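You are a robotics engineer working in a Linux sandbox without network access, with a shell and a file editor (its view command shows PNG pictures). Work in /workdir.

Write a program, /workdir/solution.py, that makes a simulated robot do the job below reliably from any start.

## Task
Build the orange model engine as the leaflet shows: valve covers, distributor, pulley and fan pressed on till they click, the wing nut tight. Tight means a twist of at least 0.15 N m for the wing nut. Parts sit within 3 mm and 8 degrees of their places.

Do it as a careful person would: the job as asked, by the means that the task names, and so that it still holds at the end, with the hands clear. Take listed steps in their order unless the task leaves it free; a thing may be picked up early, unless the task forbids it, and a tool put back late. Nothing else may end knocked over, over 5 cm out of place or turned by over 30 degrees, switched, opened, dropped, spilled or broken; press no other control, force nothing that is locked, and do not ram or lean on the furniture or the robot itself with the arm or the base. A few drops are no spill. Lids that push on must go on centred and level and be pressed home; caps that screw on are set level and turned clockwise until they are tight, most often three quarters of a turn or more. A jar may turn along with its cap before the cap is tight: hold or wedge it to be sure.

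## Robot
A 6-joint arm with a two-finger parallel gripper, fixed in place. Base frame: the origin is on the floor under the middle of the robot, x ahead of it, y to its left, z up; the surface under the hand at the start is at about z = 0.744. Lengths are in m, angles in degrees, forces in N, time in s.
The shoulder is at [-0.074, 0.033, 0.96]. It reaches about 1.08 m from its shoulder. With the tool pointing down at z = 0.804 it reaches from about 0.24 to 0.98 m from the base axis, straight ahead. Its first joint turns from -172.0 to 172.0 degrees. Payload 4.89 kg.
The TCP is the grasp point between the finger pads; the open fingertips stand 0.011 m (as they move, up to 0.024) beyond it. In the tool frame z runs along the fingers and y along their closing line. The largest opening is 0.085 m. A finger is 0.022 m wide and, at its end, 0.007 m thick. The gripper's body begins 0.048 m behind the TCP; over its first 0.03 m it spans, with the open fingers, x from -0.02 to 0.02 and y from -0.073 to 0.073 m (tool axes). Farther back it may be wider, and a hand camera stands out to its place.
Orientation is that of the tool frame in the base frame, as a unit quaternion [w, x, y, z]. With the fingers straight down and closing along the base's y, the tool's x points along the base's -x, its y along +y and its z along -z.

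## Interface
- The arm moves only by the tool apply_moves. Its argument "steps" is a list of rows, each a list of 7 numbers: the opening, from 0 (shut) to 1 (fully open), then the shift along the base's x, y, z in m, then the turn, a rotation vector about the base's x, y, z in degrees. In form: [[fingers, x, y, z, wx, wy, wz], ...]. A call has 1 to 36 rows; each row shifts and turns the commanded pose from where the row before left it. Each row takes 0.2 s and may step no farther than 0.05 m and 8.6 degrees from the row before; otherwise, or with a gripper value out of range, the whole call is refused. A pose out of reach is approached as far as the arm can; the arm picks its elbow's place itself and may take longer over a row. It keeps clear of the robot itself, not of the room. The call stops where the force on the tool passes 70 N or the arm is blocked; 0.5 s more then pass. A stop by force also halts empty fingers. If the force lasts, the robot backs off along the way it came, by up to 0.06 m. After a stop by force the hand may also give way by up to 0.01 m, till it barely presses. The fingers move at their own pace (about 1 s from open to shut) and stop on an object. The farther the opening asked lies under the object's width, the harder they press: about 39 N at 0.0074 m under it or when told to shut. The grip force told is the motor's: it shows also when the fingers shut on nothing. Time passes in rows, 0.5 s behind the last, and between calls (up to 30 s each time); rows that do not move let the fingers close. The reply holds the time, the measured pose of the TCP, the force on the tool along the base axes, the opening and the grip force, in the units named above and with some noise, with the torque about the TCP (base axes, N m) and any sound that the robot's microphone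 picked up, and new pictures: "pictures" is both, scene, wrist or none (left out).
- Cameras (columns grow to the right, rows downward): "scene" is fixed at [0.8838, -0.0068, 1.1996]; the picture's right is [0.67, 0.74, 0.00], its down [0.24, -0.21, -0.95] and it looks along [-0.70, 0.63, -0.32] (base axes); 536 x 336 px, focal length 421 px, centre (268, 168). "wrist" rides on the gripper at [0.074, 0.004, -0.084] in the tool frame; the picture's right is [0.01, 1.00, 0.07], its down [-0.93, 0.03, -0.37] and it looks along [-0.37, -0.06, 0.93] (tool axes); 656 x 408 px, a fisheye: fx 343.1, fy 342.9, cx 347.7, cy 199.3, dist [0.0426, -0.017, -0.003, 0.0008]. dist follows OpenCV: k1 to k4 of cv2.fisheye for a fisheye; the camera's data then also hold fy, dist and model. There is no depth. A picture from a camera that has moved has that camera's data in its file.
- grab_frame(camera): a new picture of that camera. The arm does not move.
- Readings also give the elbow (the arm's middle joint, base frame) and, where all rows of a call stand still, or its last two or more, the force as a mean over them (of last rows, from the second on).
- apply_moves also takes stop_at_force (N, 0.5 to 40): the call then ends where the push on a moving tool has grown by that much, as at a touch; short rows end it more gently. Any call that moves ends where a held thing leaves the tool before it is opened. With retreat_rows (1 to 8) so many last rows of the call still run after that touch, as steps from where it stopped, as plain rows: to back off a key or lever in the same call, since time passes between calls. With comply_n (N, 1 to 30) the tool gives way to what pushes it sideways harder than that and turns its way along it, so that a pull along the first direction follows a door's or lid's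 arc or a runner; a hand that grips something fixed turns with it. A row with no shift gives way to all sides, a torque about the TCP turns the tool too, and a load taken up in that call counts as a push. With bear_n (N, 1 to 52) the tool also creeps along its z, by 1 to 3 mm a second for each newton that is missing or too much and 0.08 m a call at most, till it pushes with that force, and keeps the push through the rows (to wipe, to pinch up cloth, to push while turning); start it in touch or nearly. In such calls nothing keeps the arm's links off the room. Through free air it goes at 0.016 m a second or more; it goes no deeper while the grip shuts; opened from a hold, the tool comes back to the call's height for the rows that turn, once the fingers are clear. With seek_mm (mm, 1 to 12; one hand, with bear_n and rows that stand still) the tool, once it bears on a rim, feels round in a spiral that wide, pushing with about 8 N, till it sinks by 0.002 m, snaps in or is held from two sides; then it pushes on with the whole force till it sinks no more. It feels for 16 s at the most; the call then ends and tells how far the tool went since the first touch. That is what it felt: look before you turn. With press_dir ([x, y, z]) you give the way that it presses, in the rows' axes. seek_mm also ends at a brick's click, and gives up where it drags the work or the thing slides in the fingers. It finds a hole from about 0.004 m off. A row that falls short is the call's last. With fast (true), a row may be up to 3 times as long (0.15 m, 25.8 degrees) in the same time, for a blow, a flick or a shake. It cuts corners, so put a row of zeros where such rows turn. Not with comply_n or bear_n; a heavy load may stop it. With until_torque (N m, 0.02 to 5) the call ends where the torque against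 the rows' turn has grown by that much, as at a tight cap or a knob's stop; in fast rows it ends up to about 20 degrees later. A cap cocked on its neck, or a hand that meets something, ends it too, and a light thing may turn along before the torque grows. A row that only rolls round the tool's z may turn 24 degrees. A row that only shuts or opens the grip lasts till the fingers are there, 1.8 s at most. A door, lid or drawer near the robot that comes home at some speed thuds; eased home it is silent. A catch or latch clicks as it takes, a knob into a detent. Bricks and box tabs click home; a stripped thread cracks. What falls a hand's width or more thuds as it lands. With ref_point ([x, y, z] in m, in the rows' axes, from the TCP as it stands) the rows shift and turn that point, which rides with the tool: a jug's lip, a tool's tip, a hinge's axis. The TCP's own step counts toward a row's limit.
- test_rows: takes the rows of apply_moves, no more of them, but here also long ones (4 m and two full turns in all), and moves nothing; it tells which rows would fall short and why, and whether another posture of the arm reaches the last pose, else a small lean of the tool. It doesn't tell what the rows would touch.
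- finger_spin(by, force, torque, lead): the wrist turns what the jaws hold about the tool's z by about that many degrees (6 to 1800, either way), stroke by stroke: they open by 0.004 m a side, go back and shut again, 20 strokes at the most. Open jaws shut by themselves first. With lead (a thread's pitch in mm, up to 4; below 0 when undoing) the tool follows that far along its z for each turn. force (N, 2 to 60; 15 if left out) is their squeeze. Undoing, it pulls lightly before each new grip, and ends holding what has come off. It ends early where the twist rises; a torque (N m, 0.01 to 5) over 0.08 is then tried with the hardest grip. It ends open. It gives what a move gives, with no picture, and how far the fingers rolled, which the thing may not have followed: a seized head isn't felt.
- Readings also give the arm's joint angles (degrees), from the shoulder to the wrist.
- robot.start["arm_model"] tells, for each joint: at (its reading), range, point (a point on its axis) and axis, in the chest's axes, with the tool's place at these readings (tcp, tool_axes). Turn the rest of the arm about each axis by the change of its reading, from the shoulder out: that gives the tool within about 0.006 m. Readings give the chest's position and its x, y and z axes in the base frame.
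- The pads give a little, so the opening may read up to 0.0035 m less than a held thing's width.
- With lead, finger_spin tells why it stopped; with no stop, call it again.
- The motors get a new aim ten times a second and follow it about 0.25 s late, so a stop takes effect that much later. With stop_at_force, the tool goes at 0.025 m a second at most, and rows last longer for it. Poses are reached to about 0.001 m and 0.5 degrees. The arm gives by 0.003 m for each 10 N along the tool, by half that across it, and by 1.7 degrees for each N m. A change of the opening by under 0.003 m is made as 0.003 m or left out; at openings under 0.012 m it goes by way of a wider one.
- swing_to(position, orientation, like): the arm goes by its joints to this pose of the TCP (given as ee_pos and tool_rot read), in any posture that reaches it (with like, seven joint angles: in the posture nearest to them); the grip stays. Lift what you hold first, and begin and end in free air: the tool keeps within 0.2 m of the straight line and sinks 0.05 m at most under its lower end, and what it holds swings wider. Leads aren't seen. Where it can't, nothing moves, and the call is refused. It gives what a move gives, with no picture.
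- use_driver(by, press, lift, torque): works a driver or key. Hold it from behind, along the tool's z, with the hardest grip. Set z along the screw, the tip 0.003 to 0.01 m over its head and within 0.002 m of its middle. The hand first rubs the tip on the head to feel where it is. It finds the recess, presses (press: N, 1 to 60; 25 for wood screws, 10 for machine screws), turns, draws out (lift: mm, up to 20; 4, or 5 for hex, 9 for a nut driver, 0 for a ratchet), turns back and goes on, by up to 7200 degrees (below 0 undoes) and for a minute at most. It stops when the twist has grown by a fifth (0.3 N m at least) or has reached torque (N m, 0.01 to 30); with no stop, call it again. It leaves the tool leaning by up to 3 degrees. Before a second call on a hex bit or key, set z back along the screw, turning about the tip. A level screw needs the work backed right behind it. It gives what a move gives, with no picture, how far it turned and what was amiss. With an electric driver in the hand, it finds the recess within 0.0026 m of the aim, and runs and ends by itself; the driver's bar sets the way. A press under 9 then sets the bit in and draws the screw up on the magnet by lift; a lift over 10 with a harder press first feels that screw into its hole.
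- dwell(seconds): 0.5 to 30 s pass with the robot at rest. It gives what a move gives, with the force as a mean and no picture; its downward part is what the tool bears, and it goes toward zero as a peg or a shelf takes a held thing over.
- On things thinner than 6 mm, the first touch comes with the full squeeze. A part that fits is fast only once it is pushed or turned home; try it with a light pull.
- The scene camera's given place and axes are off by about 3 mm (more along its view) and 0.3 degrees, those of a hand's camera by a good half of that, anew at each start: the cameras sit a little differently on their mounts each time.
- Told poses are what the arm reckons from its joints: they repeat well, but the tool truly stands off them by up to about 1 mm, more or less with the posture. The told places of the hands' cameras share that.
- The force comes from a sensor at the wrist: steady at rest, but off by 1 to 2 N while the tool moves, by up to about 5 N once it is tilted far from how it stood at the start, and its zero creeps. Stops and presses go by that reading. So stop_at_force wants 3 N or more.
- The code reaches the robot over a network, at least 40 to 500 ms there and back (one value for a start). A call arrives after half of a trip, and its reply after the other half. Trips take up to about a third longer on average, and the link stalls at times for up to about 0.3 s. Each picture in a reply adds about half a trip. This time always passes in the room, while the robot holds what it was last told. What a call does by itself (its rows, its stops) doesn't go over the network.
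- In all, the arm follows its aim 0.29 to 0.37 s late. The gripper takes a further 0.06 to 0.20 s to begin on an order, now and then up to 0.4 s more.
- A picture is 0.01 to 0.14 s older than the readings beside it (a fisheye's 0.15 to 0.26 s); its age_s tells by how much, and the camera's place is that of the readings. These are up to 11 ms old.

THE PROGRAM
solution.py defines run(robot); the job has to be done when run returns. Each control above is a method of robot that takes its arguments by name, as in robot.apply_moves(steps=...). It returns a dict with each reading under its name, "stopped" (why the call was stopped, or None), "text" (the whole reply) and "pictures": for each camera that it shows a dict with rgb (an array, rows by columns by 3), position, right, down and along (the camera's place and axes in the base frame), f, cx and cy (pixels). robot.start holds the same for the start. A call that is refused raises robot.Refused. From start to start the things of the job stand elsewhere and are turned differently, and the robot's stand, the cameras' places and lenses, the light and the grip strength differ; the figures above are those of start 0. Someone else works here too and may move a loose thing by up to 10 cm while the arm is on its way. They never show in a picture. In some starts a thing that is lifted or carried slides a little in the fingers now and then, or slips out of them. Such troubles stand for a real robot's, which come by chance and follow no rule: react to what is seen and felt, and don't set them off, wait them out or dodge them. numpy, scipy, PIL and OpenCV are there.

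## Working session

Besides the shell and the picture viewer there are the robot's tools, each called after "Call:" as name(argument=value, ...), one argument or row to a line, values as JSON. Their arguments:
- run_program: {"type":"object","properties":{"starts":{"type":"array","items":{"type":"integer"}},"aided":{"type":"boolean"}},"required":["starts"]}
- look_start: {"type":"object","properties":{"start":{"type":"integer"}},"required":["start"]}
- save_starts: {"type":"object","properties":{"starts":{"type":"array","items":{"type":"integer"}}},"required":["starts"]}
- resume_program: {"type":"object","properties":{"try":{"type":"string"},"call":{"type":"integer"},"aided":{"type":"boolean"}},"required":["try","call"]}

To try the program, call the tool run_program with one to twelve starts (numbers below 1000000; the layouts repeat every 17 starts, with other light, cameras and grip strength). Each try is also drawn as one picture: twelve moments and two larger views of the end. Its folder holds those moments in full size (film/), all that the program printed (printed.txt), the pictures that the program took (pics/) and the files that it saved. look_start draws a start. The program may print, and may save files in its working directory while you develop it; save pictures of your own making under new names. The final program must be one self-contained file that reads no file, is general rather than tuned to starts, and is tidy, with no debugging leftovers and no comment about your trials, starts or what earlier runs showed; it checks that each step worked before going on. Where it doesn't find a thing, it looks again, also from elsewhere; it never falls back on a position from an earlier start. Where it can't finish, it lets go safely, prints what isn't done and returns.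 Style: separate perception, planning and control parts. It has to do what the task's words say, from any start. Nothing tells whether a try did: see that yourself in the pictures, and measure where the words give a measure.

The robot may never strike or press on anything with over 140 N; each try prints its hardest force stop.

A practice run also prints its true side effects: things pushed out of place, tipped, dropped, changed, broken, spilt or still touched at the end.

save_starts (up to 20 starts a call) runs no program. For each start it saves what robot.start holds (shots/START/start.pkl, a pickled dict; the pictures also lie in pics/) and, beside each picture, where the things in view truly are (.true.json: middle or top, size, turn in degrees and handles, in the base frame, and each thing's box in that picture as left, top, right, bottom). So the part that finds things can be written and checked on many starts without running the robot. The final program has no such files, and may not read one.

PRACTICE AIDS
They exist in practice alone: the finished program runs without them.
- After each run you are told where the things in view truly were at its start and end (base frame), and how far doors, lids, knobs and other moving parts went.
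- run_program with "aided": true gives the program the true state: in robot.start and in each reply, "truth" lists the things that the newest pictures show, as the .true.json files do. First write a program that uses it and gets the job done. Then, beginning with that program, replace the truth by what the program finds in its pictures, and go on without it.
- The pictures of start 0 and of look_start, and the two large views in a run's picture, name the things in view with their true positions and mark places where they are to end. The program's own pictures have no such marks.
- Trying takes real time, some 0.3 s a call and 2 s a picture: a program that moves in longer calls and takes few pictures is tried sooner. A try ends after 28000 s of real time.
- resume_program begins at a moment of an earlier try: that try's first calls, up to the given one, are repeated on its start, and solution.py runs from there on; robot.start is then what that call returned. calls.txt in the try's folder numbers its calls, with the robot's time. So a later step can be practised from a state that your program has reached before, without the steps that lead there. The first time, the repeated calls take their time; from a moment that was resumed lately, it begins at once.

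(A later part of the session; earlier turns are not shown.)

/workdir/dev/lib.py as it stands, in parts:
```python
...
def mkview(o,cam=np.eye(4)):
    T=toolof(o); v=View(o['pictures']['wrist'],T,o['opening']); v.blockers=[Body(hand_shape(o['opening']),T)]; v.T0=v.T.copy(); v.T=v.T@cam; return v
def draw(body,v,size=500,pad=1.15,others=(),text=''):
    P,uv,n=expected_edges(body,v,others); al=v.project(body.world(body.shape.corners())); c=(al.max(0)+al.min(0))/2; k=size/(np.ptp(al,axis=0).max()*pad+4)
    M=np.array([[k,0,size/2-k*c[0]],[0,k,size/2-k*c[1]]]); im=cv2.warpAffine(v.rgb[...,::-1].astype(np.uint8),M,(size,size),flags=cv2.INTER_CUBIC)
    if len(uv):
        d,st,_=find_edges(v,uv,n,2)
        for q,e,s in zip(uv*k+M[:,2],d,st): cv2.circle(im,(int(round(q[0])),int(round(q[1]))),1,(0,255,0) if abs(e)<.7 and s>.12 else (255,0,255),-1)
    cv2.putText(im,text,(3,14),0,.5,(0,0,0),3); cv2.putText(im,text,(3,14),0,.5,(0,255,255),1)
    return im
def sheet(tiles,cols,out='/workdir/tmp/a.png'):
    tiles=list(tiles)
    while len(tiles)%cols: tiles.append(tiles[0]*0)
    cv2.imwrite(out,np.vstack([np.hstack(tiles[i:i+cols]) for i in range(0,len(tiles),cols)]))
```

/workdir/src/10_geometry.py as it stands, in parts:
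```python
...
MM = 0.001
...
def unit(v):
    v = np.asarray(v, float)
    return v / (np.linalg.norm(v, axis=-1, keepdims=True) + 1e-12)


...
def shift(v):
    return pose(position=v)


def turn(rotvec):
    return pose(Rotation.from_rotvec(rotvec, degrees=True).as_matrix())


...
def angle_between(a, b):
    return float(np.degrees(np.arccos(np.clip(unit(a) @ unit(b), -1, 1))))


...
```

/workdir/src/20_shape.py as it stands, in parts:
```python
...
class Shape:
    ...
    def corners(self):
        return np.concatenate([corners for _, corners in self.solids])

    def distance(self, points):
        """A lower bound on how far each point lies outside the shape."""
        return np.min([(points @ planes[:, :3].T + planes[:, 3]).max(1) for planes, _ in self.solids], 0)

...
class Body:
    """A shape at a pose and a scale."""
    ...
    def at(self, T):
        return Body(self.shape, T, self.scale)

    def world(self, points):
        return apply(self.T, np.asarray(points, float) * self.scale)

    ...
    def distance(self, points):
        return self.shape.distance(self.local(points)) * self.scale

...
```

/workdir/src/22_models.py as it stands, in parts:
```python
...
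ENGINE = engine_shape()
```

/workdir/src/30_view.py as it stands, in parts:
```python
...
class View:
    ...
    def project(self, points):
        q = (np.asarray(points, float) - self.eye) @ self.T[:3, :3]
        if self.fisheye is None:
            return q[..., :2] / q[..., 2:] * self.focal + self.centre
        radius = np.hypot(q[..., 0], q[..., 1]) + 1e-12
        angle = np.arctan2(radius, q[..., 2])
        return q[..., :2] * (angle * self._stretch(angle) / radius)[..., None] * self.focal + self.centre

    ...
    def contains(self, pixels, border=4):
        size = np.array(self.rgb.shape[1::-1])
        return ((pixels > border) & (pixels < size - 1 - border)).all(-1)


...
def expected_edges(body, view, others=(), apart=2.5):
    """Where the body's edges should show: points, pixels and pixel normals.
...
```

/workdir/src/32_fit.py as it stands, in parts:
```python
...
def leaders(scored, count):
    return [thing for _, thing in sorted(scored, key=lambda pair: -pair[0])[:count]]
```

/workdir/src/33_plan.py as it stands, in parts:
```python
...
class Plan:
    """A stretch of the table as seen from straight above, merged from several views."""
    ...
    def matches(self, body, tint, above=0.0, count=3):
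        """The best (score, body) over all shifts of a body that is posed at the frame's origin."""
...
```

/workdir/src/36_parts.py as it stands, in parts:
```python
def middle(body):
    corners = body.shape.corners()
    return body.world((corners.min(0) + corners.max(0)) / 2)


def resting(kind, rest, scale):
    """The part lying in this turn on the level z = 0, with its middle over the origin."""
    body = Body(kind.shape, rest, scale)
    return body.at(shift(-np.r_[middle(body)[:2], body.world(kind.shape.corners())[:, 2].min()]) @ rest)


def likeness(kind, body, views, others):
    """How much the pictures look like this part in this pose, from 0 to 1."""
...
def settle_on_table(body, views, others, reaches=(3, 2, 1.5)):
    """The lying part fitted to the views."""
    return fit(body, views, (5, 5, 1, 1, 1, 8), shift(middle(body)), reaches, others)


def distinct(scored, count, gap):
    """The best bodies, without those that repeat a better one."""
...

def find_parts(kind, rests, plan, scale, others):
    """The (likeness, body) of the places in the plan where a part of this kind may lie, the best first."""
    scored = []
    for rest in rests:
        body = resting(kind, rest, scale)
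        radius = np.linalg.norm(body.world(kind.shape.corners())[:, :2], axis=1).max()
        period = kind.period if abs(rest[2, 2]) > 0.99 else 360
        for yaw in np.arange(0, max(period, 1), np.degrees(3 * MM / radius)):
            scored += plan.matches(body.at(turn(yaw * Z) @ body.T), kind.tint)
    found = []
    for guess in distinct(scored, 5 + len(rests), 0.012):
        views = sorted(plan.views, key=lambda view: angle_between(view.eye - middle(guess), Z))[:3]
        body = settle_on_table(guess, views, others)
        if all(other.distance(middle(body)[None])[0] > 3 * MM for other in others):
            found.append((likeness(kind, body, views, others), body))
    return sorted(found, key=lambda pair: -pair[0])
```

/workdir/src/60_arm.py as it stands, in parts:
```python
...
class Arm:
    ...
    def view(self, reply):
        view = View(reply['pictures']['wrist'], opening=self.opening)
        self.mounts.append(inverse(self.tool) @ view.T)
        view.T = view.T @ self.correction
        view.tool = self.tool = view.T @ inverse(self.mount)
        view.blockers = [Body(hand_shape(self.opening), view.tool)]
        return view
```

```bash
cd /workdir && cat dev/lib.py dev/e2.py tmp/t10.py dev/mont.py; ls runs shots
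```

```text
import sys,pickle,json,glob,time
for f in sorted(glob.glob('/workdir/src/*.py')): exec(compile(open(f).read(),f,'exec'))
np.set_printoptions(precision=3,suppress=True,linewidth=200)
def toolof(o):
    q=o['tool_rot']; return pose(Rotation.from_quat(list(q[1:])+list(q[:1])).as_matrix(),o['ee_pos'])
def mkview(o,cam=np.eye(4)):
    T=toolof(o); v=View(o['pictures']['wrist'],T,o['opening']); v.blockers=[Body(hand_shape(o['opening']),T)]; v.T0=v.T.copy(); v.T=v.T@cam; return v
def draw(body,v,size=500,pad=1.15,others=(),text=''):
    P,uv,n=expected_edges(body,v,others); al=v.project(body.world(body.shape.corners())); c=(al.max(0)+al.min(0))/2; k=size/(np.ptp(al,axis=0).max()*pad+4)
    M=np.array([[k,0,size/2-k*c[0]],[0,k,size/2-k*c[1]]]); im=cv2.warpAffine(v.rgb[...,::-1].astype(np.uint8),M,(size,size),flags=cv2.INTER_CUBIC)
    if len(uv):
        d,st,_=find_edges(v,uv,n,2)
        for q,e,s in zip(uv*k+M[:,2],d,st): cv2.circle(im,(int(round(q[0])),int(round(q[1]))),1,(0,255,0) if abs(e)<.7 and s>.12 else (255,0,255),-1)
    cv2.putText(im,text,(3,14),0,.5,(0,0,0),3); cv2.putText(im,text,(3,14),0,.5,(0,255,255),1)
    return im
def sheet(tiles,cols,out='/workdir/tmp/a.png'):
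    tiles=list(tiles)
    while len(tiles)%cols: tiles.append(tiles[0]*0)
    cv2.imwrite(out,np.vstack([np.hstack(tiles[i:i+cols]) for i in range(0,len(tiles),cols)]))

import pickle
def aimed(mount, eye, target, down):
    along = unit(np.asarray(target) - eye); right = unit(np.cross(down, along))
    return pose(np.array([right, np.cross(along, right), along]).T, eye) @ inverse(mount)
def run(robot):
    arm=Arm(robot); kin=Kinematics(robot.start); log=[dict(robot.start,tag='start')]
    def look(tag):
        v=arm.look(); log.append(dict(arm.reply,tag=tag)); return v
    try:
        vs=[View(robot.start['pictures']['scene']),arm.view(robot.start)]
        sp=[spot_engine(v,0.744) for v in vs]; place=leaders(sp,1)[0]
        out=unit(place*[1,1,0])
        T=aimed(arm.mount,place-0.1*out+0.43*Z,place+0.05*Z,out); arm.move(T)
        sup,E=match_engine(look('top'),place)
        print([(round(a,2),np.round(b-E.T[:3,3],3)) for a,b in sp],round(sup,2),E.scale)
        W=lambda v: apply(E.T,v); D=lambda v: E.T[:3,:3]@np.array(v,float)
        def go(T):
            q0,q1=kin.solve(arm.tool),kin.solve(T)
            if q1 is None or q0 is None: print('unreachable'); return False
            M=kin.forward((q0+q1)/2)[0]; M[:3,3]=(arm.tool[:3,3]+T[:3,3])/2+0.02*Z
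            arm.move(M,T); return True
        for x in (-0.2,0,0.2):
            if go(aimed(arm.mount,W((x,-0.12 if x==0 else -0.08,0.38)),W((x,-0.02,0)),D(Y))): look('survey')
        views=[]
        for eye,tg,dn in [((0.14,-0.03,0.30),(0,0,0.11),(-1,.3,0)),((0.11,-0.14,0.29),(0,0,0.10),(-1,1,0)),((0,-0.04,0.33),(0,0,.1),(0,1,0)),((0,-0.21,0.26),(0,-0.03,0.10),(0,1,0)),((-0.11,-0.14,0.29),(0,0,0.10),(1,1,0)),((-0.14,0,0.30),(0,0,0.11),(1,0,0))]:
            if go(aimed(arm.mount,W(eye),W(tg),D(dn))): views.append(look('engine'))
        look('again')
    finally:
        pickle.dump(log,open('log.pkl','wb'))
exec(open('dev/lib.py').read())
from multiprocessing import Pool
cv2.setNumThreads(1)
NAMES={'intake manifold':MANIFOLD,'distributor':DISTRIBUTOR,'finned valve cover':COVER,'crank pulley':PULLEY,'cooling fan':FAN,'carburetor':CARBURETOR,'round air cleaner':CLEANER,'wing nut':NUT}
C=pickle.load(open('tmp/calib.pkl','rb'))
def one(d):
    c=C[d]; L=pickle.load(open(d+'/log.pkl','rb')); t0=time.time()
    pl=leaders([spot_engine(View(L[0]['pictures'][k]),.744) for k in ('scene','wrist')],1)[0]
    sup,E=match_engine(mkview(L[1]),pl); t1=time.time()
    vs=[mkview(o) for o in L if o['tag'] in('engine','top','survey')]
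    E=fit(E,vs,(20,20,20,0,0,5),reaches=(8,6,4,3),scale_slack=5)
    E=fit(E,vs,(20,20,20,0,0,5),reaches=(4,3,2,1.5,1.5),scale_slack=5,camera_slack=(2,2,3,.4,.4,.4))
    c.update(T=E.T,s=E.scale,cam=inverse(vs[0].T0)@vs[0].T); t2=time.time()
    lf=[t for t in c['truth'] if 'leaflet' in t['name']][0]
    sc,dist=find_leaflet(vs[:4],E); t3=time.time()
    out='%s sup %.2f leaflet %.2f %.3f/%.3f |'%(d[9:],sup,sc,dist,apply(inverse(E.T),lf['centre'])[1]-.0965)
    plan=Plan(vs[:4],E.T,(-.42,.36),(-.24,dist),[E])
    for n,k in NAMES.items():
        f=find_parts(k,k.rests[:1],plan,E.scale,[E]); tr=[t['centre'] for t in c['truth'] if t['name']==n]
        good=[max([s for s,b in f if np.linalg.norm(middle(b)-t)<.004]+[0]) for t in tr]
        bad=max([s for s,b in f if min(np.linalg.norm(middle(b)-t) for t in tr)>.004]+[0])
        out+=' %s %s/%.0f'%(k.name.split()[-1][:4],','.join('%.0f'%(g*100) for g in good),bad*100)+('!!' if min(good)<bad else '')
    return d,c,out+' t %.0f %.0f %.0f %.0f'%(t1-t0,t2-t1,t3-t2,time.time()-t3)
with Pool(2) as p:
    for d,c,o in p.imap(one,list(C)): print(o); C[d]=c
pickle.dump(C,open('tmp/calib.pkl','wb'))
import sys,cv2,numpy as np
# usage: mont.py out cols scale files...
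out,cols,sc=sys.argv[1],int(sys.argv[2]),float(sys.argv[3])
ims=[]
for f in sys.argv[4:]:
    crop=None
    if ':' in f: f,c=f.split(':'); crop=list(map(int,c.split(',')))
    im=cv2.imread(f)
    if crop: im=im[crop[1]:crop[3],crop[0]:crop[2]]
    im=cv2.resize(im,None,fx=sc,fy=sc,interpolation=cv2.INTER_CUBIC if sc>1 else cv2.INTER_AREA)
    cv2.putText(im,'/'.join(f.split('/')[-3::2])[:-4],(3,12),0,0.4,(0,255,255),1); ims.append(im)
h=max(i.shape[0] for i in ims); w=max(i.shape[1] for i in ims)
ims=[cv2.copyMakeBorder(i,0,h-i.shape[0],0,w-i.shape[1],0) for i in ims]
while len(ims)%cols: ims.append(ims[0]*0)
cv2.imwrite(out,np.vstack([np.hstack(ims[i:i+cols]) for i in range(0,len(ims),cols)]))
runs:
002_start3
003_start0
004_start12
005_start12
006_start3
007_start0
007_start1
007_start10
007_start11
007_start2
007_start3
007_start4
007_start5
007_start6
007_start7
007_start8
007_start9
008_start12
008_start13
008_start14
008_start15
008_start16

shots:
0
1
10
11
12
13
14
15
16
17
18
19
2
20
21
22
23
24
25
26
27
28
29
3
30
31
32
33
34
38
4
44
5
6
7
8
9
```

View /workdir/start0/pics/000_scene.png

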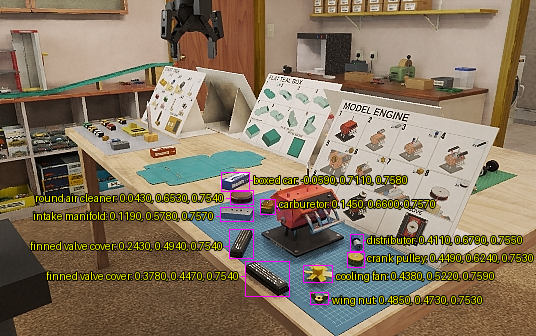

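```bash
cd /workdir && ls runs/007_start0/pics && python dev/mont.py tmp/a.png 2 1.0 $(ls runs/007_start0/pics/*wrist.png | head -6)
```

```text
000_scene.json
000_scene.png
000_wrist.json
000_wrist.png
002_wrist.json
002_wrist.png
005_wrist.json
005_wrist.png
007_wrist.json
007_wrist.png
010_wrist.json
010_wrist.png
012_wrist.json
012_wrist.png
015_wrist.json
015_wrist.png
018_wrist.json
018_wrist.png
020_wrist.json
020_wrist.png
023_wrist.json
023_wrist.png
025_wrist.json
025_wrist.png
027_wrist.json
027_wrist.png
```

View /workdir/tmp/a.png

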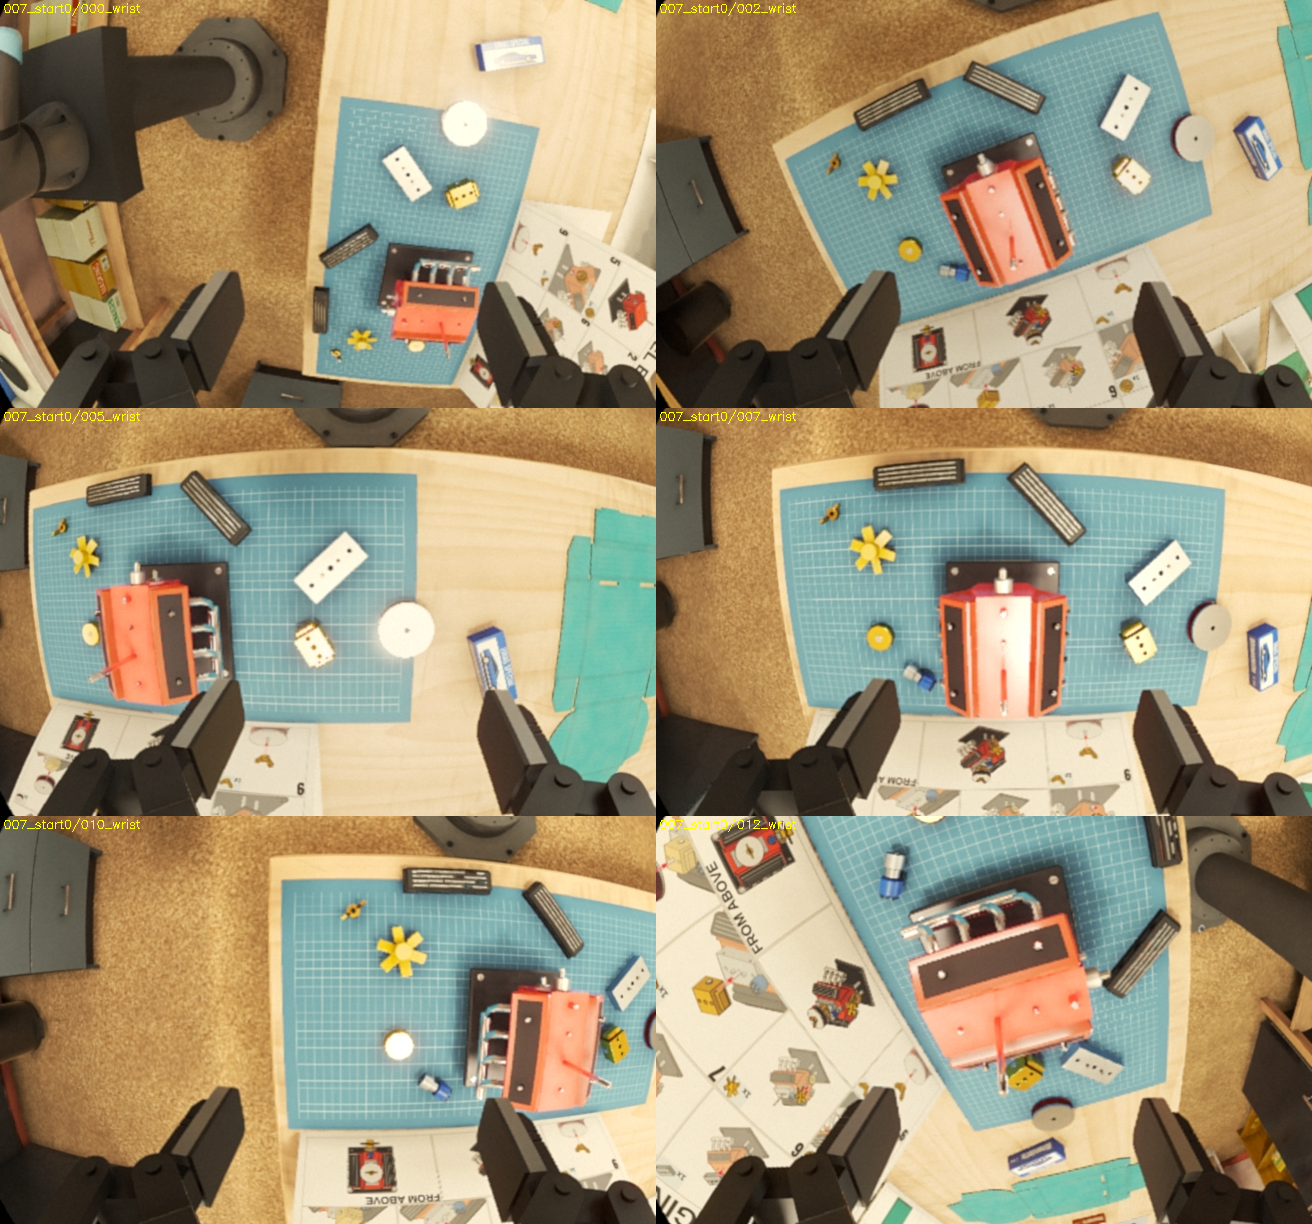

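```bash
cd /workdir && cat > tmp/t11.py <<'EOF'
exec(open('dev/lib.py').read())
from multiprocessing import Pool
cv2.setNumThreads(1)
NAMES={'distributor':DISTRIBUTOR,'wing nut':NUT}
C=pickle.load(open('tmp/calib.pkl','rb'))
def one(d):
    c=C[d]; L=pickle.load(open(d+'/log.pkl','rb'))
    vs=[mkview(o,c['cam']) for o in L if o['tag'] in('engine','top','survey')]
    E=Body(ENGINE,c['T'],c['s'])
    plan=Plan(vs[:4],E.T,(-.42,.36),(-.24,.13),[E]); tiles=[]; out=d[9:]
    for n,k in NAMES.items():
        f=find_parts(k,k.rests[:1],plan,E.scale,[E]); tr=[t['centre'] for t in c['truth'] if t['name']==n][0]
        out+=' | '+' '.join('%.2f:%s'%(s,np.round((middle(b)-tr)*1000).astype(int)) for s,b in f[:2])
        b=f[0][1]; v=sorted(vs[:4], key=lambda view: angle_between(view.eye - middle(b), Z))[0]
        tiles.append(draw(b,v,200,1.6,text=d[9:]))
    return tiles,out
T=[]
with Pool(2) as p:
    for t,o in p.imap(one,list(C)): print(o); T+=t
sheet(T[0::2]+[T[0]*0]+T[1::2],9)
EOF
python tmp/t11.py
```

```text
start0 | 0.40:[-267  -85    2] 0.37:[-313 -120    2] | 0.66:[1 1 1] 0.21:[-64 -51   1]
start1 | 0.30:[-287  444    0] 0.27:[-253  486    0] | 0.29:[ 354 -247    1] 0.26:[-276 -177    0]
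start2 | 0.59:[-1  2  1] 0.40:[-333  224    2] | 0.25:[ 202 -148    1] 0.23:[-114 -214    1]
start3 | 0.38:[109  68   1] 0.37:[80 26  1] | 0.25:[  38 -173    0] 0.24:[  26 -158    1]
start4 | 0.55:[1 1 1] 0.37:[247 -19   0] | 0.29:[ 108 -155    0] 0.26:[  91 -164    0]
start5 | 0.38:[-44 156   1] 0.35:[-45 151   2] | 0.28:[-43  60   0] 0.22:[-48  19   1]
start6 | 0.58:[-1  1  1] 0.48:[-1 -3  1] | 0.29:[-28 -63   1] 0.25:[-44 -75   0]
start7 | 0.38:[-244  410   -1] 0.37:[-241  410    0] | 0.68:[ 0 -1 -1] 0.22:[-157 -144    0]
start8 | 0.46:[-337  -16    0] 0.45:[-287  -15   -1] | 0.50:[0 0 1] 0.21:[-367  -35   -1]
start9 | 0.34:[-211  146    1] 0.27:[ 57 -55   1] | 0.52:[-1  1  0] 0.28:[-171  117    0]
start10 | 0.39:[ 100 -203    0] 0.36:[  96 -201    0] | 0.48:[ 2 -1  0] 0.25:[ 410 -104    1]
start11 | 0.40:[  58 -123    1] 0.36:[ 28 -75   0] | 0.26:[-87 -43   2] 0.21:[-74 -29   1]
start12 | 0.57:[ 0 -1  1] 0.42:[81 94  1] | 0.25:[-241 -135    0] 0.24:[-252 -102    0]
start13 | 0.41:[-154 -145    0] 0.36:[-202 -149    0] | 0.34:[  83 -117    0] 0.28:[  84 -101    1]
start14 | 0.47:[-1 -3  0] 0.43:[-255  -26    1] | 0.47:[0 0 1] 0.32:[157  50   0]
start15 | 0.45:[ 1 -3  1] 0.38:[-522  157    1] | 0.40:[0 0 0] 0.23:[121 -50   1]
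start16 | 0.49:[ 56 -65   1] 0.49:[ 57 -68   1] | 0.20:[-284 -108    0] 0.18:[-258 -113    0]
```

View /workdir/tmp/a.png

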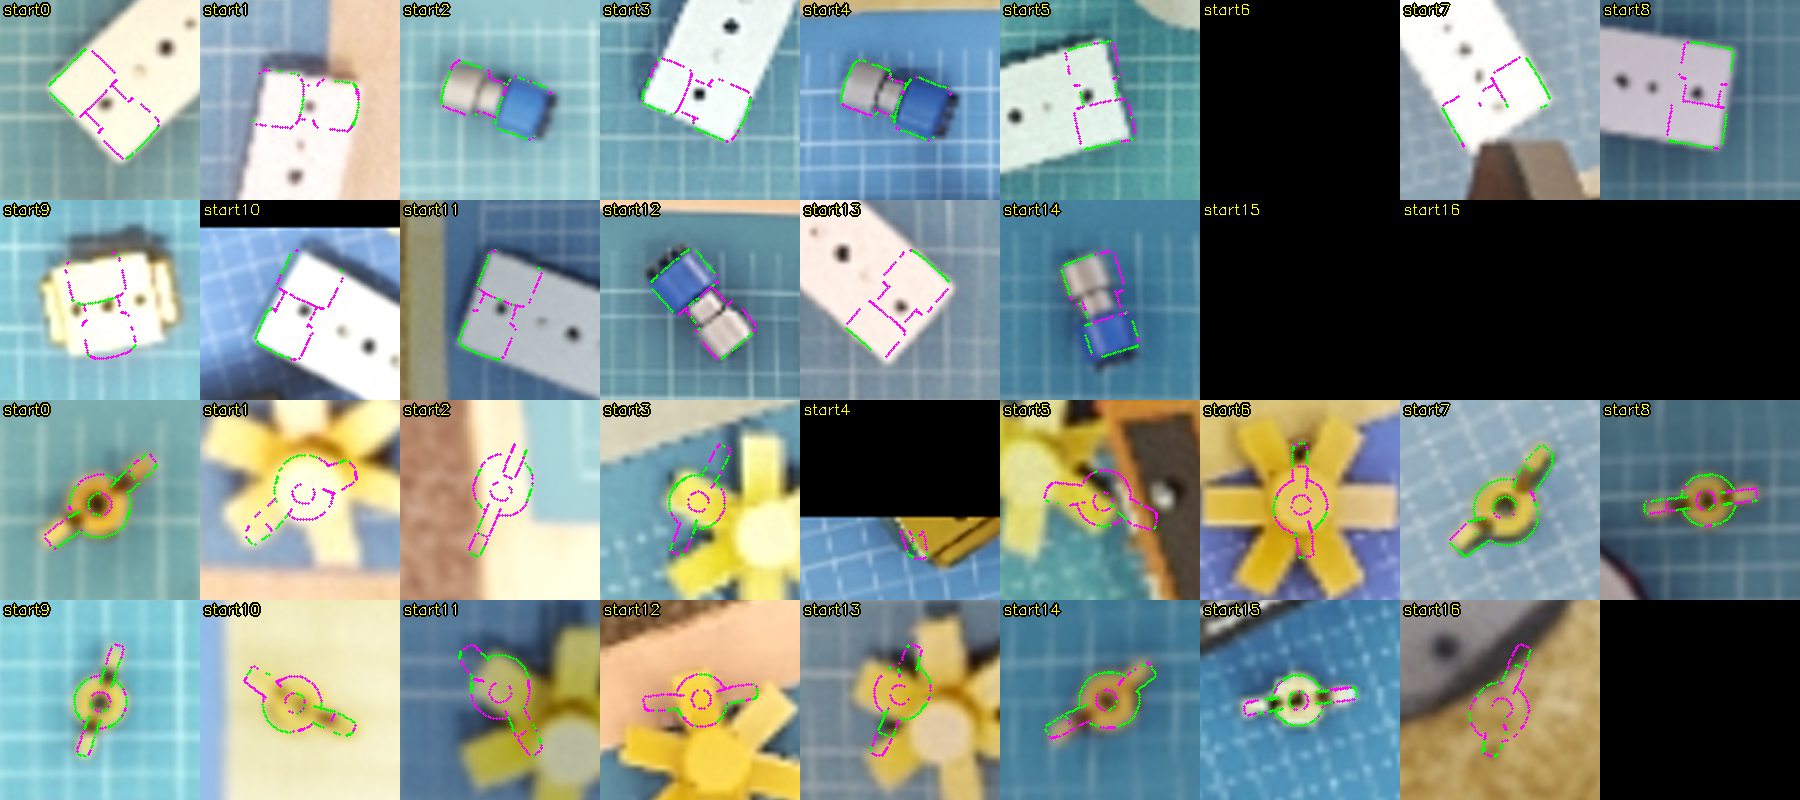

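```bash
cd /workdir && python - <<'EOF'
s=open('src/36_parts.py').read()
a=s.index('def find_parts')
s=s[:a]+'''def best_views(body, views, others, count=3):
    """The views that show the body best: whole, near and from above."""
    centre = middle(body)
    scored = [(len(expected_edges(body, view, others)[0]) * unit(view.eye - centre)[2] ** 4, view) for view in views]
    return leaders([pair for pair in scored if pair[0] > 0], count)


def find_parts(kind, rests, plan, scale, others):
    """The (likeness, body) of the places in the plan where a part of this kind may lie, the best first."""
    scored = []
    for rest in rests:
        body = resting(kind, rest, scale)
        radius = np.linalg.norm(body.world(kind.shape.corners())[:, :2], axis=1).max()
        period = kind.period if abs(rest[2, 2]) > 0.99 else 360
        for yaw in np.arange(0, max(period, 1), np.degrees(3 * MM / radius)):
            scored += plan.matches(body.at(turn(yaw * Z) @ body.T), kind.tint)
    found = []
    for guess in distinct(scored, 7 + len(rests), 0.008):
        views = best_views(guess, plan.views, others)
        if views:
            body = settle_on_table(guess, views, others)
            if all(other.distance(middle(body)[None])[0] > 3 * MM for other in others):
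                found.append((likeness(kind, body, views, others), body))
    return sorted(found, key=lambda pair: -pair[0])
'''
open('src/36_parts.py','w').write(s)
EOF
cat > tmp/t11.py <<'EOF'
exec(open('dev/lib.py').read())
from multiprocessing import Pool
cv2.setNumThreads(1)
NAMES=[('intake manifold',MANIFOLD),('round air cleaner',CLEANER),('cooling fan',FAN),('finned valve cover',COVER),('finned valve cover',COVER),('carburetor',CARBURETOR),('crank pulley',PULLEY),('distributor',DISTRIBUTOR),('wing nut',NUT)]
C=pickle.load(open('tmp/calib.pkl','rb'))
def one(d):
    c=C[d]; L=pickle.load(open(d+'/log.pkl','rb')); t0=time.time()
    vs=[mkview(o,c['cam']) for o in L if o['tag'] in('engine','top','survey')]
    E=Body(ENGINE,c['T'],c['s']); known=[E]
    tiles=[]; out=d[9:]
    for n,k in NAMES:
        plan=Plan(vs[:4],E.T,(-.42,.36),(-.24,.13),known)
        f=find_parts(k,k.rests[:1],plan,E.scale,known); tr=[t['centre'] for t in c['truth'] if t['name']==n]
        good=max([s for s,b in f for t in tr if np.linalg.norm(middle(b)-t)<.005]+[0])
        bad=max([s for s,b in f if min(np.linalg.norm(middle(b)-t) for t in tr)>.005]+[0])
        out+=' %s %.0f/%.0f'%(k.name.split()[-1][:4],good*100,bad*100)+('!!' if good<bad else '')
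        b=f[0][1]
        if good<bad+.1:
            v=best_views(b,vs[:4],known)[0]
            tiles.append(draw(b,v,220,1.6,text=d[9:]+k.name))
            for t in tr:
                b2=b.at(shift(t-middle(b))@b.T); v=sorted(vs[:4], key=lambda view: angle_between(view.eye - middle(b2), Z)+100*(not view.contains(view.project(t))))[0]
                tiles.append(draw(b2,v,220,1.6,text='true'))
        if f[0][0]>.38: known.append(b)
    return tiles,out+' %.0fs'%(time.time()-t0)
T=[]
with Pool(2) as p:
    for t,o in p.imap(one,list(C)): print(o); T+=t
sheet(T,8)
EOF
python tmp/t11.py
```

```text
start0 mani 82/47 clea 79/15 fan 77/18 cove 81/55 cove 76/52 carb 42/13 pull 79/10 dist 0/31!! nut 66/25 13s
start1 mani 73/36 clea 93/23 fan 60/15 cove 59/44 cove 59/44 carb 56/15 pull 52/13 dist 50/31 nut 0/24!! 13s
start2 mani 78/40 clea 79/18 fan 80/13 cove 70/49 cove 59/46 carb 56/19 pull 68/17 dist 59/35 nut 0/20!! 14s
start3 mani 60/36 clea 91/22 fan 79/18 cove 84/63 cove 62/44 carb 67/20 pull 78/13 dist 46/31 nut 0/17!! 13s
start4 mani 86/53 clea 94/12 fan 62/28 cove 84/59 cove 76/53 carb 68/14 pull 0/21!! dist 55/33 nut 63/20 14s
start5 mani 57/42 clea 92/9 fan 79/18 cove 84/64 cove 51/45 carb 59/23 pull 78/16 dist 46/33 nut 0/21!! 13s
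start6 mani 79/45 clea 90/19 fan 77/20 cove 87/57 cove 61/45 carb 69/18 pull 80/15 dist 53/43 nut 0/26!! 13s
start7 mani 84/51 clea 94/19 fan 76/22 cove 77/54 cove 66/49 carb 61/15 pull 65/20 dist 0/53!! nut 65/20 13s
start8 mani 86/51 clea 94/11 fan 71/16 cove 69/54 cove 49/36 carb 61/17 pull 80/17 dist 50/37 nut 50/22 12s
start9 mani 75/46 clea 77/19 fan 74/22 cove 71/50 cove 62/50 carb 47/14 pull 67/12 dist 46/36 nut 52/19 13s
start10 mani 81/48 clea 94/22 fan 64/15 cove 69/43 cove 31/22 carb 59/13 pull 64/20 dist 0/46!! nut 48/15 13s
start11 mani 77/42 clea 94/22 fan 76/16 cove 66/40 cove 54/40 carb 33/21 pull 83/16 dist 46/32 nut 0/25!! 14s
start12 mani 88/45 clea 75/14 fan 80/17 cove 89/69 cove 76/59 carb 80/20 pull 81/17 dist 57/39 nut 0/21!! 14s
start13 mani 84/50 clea 92/25 fan 79/20 cove 85/47 cove 63/47 carb 69/18 pull 0/21!! dist 49/29 nut 0/26!! 13s
start14 mani 70/41 clea 93/20 fan 75/20 cove 71/54 cove 54/39 carb 47/14 pull 46/20 dist 47/35 nut 47/25 13s
start15 mani 82/41 clea 89/22 fan 82/21 cove 88/67 cove 85/67 carb 54/13 pull 59/15 dist 52/42 nut 40/28 14s
start16 mani 79/45 clea 91/28 fan 49/12 cove 50/36 cove 50/36 carb 31/11 pull 46/14 dist 23/28!! nut 0/21!! 13s
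```

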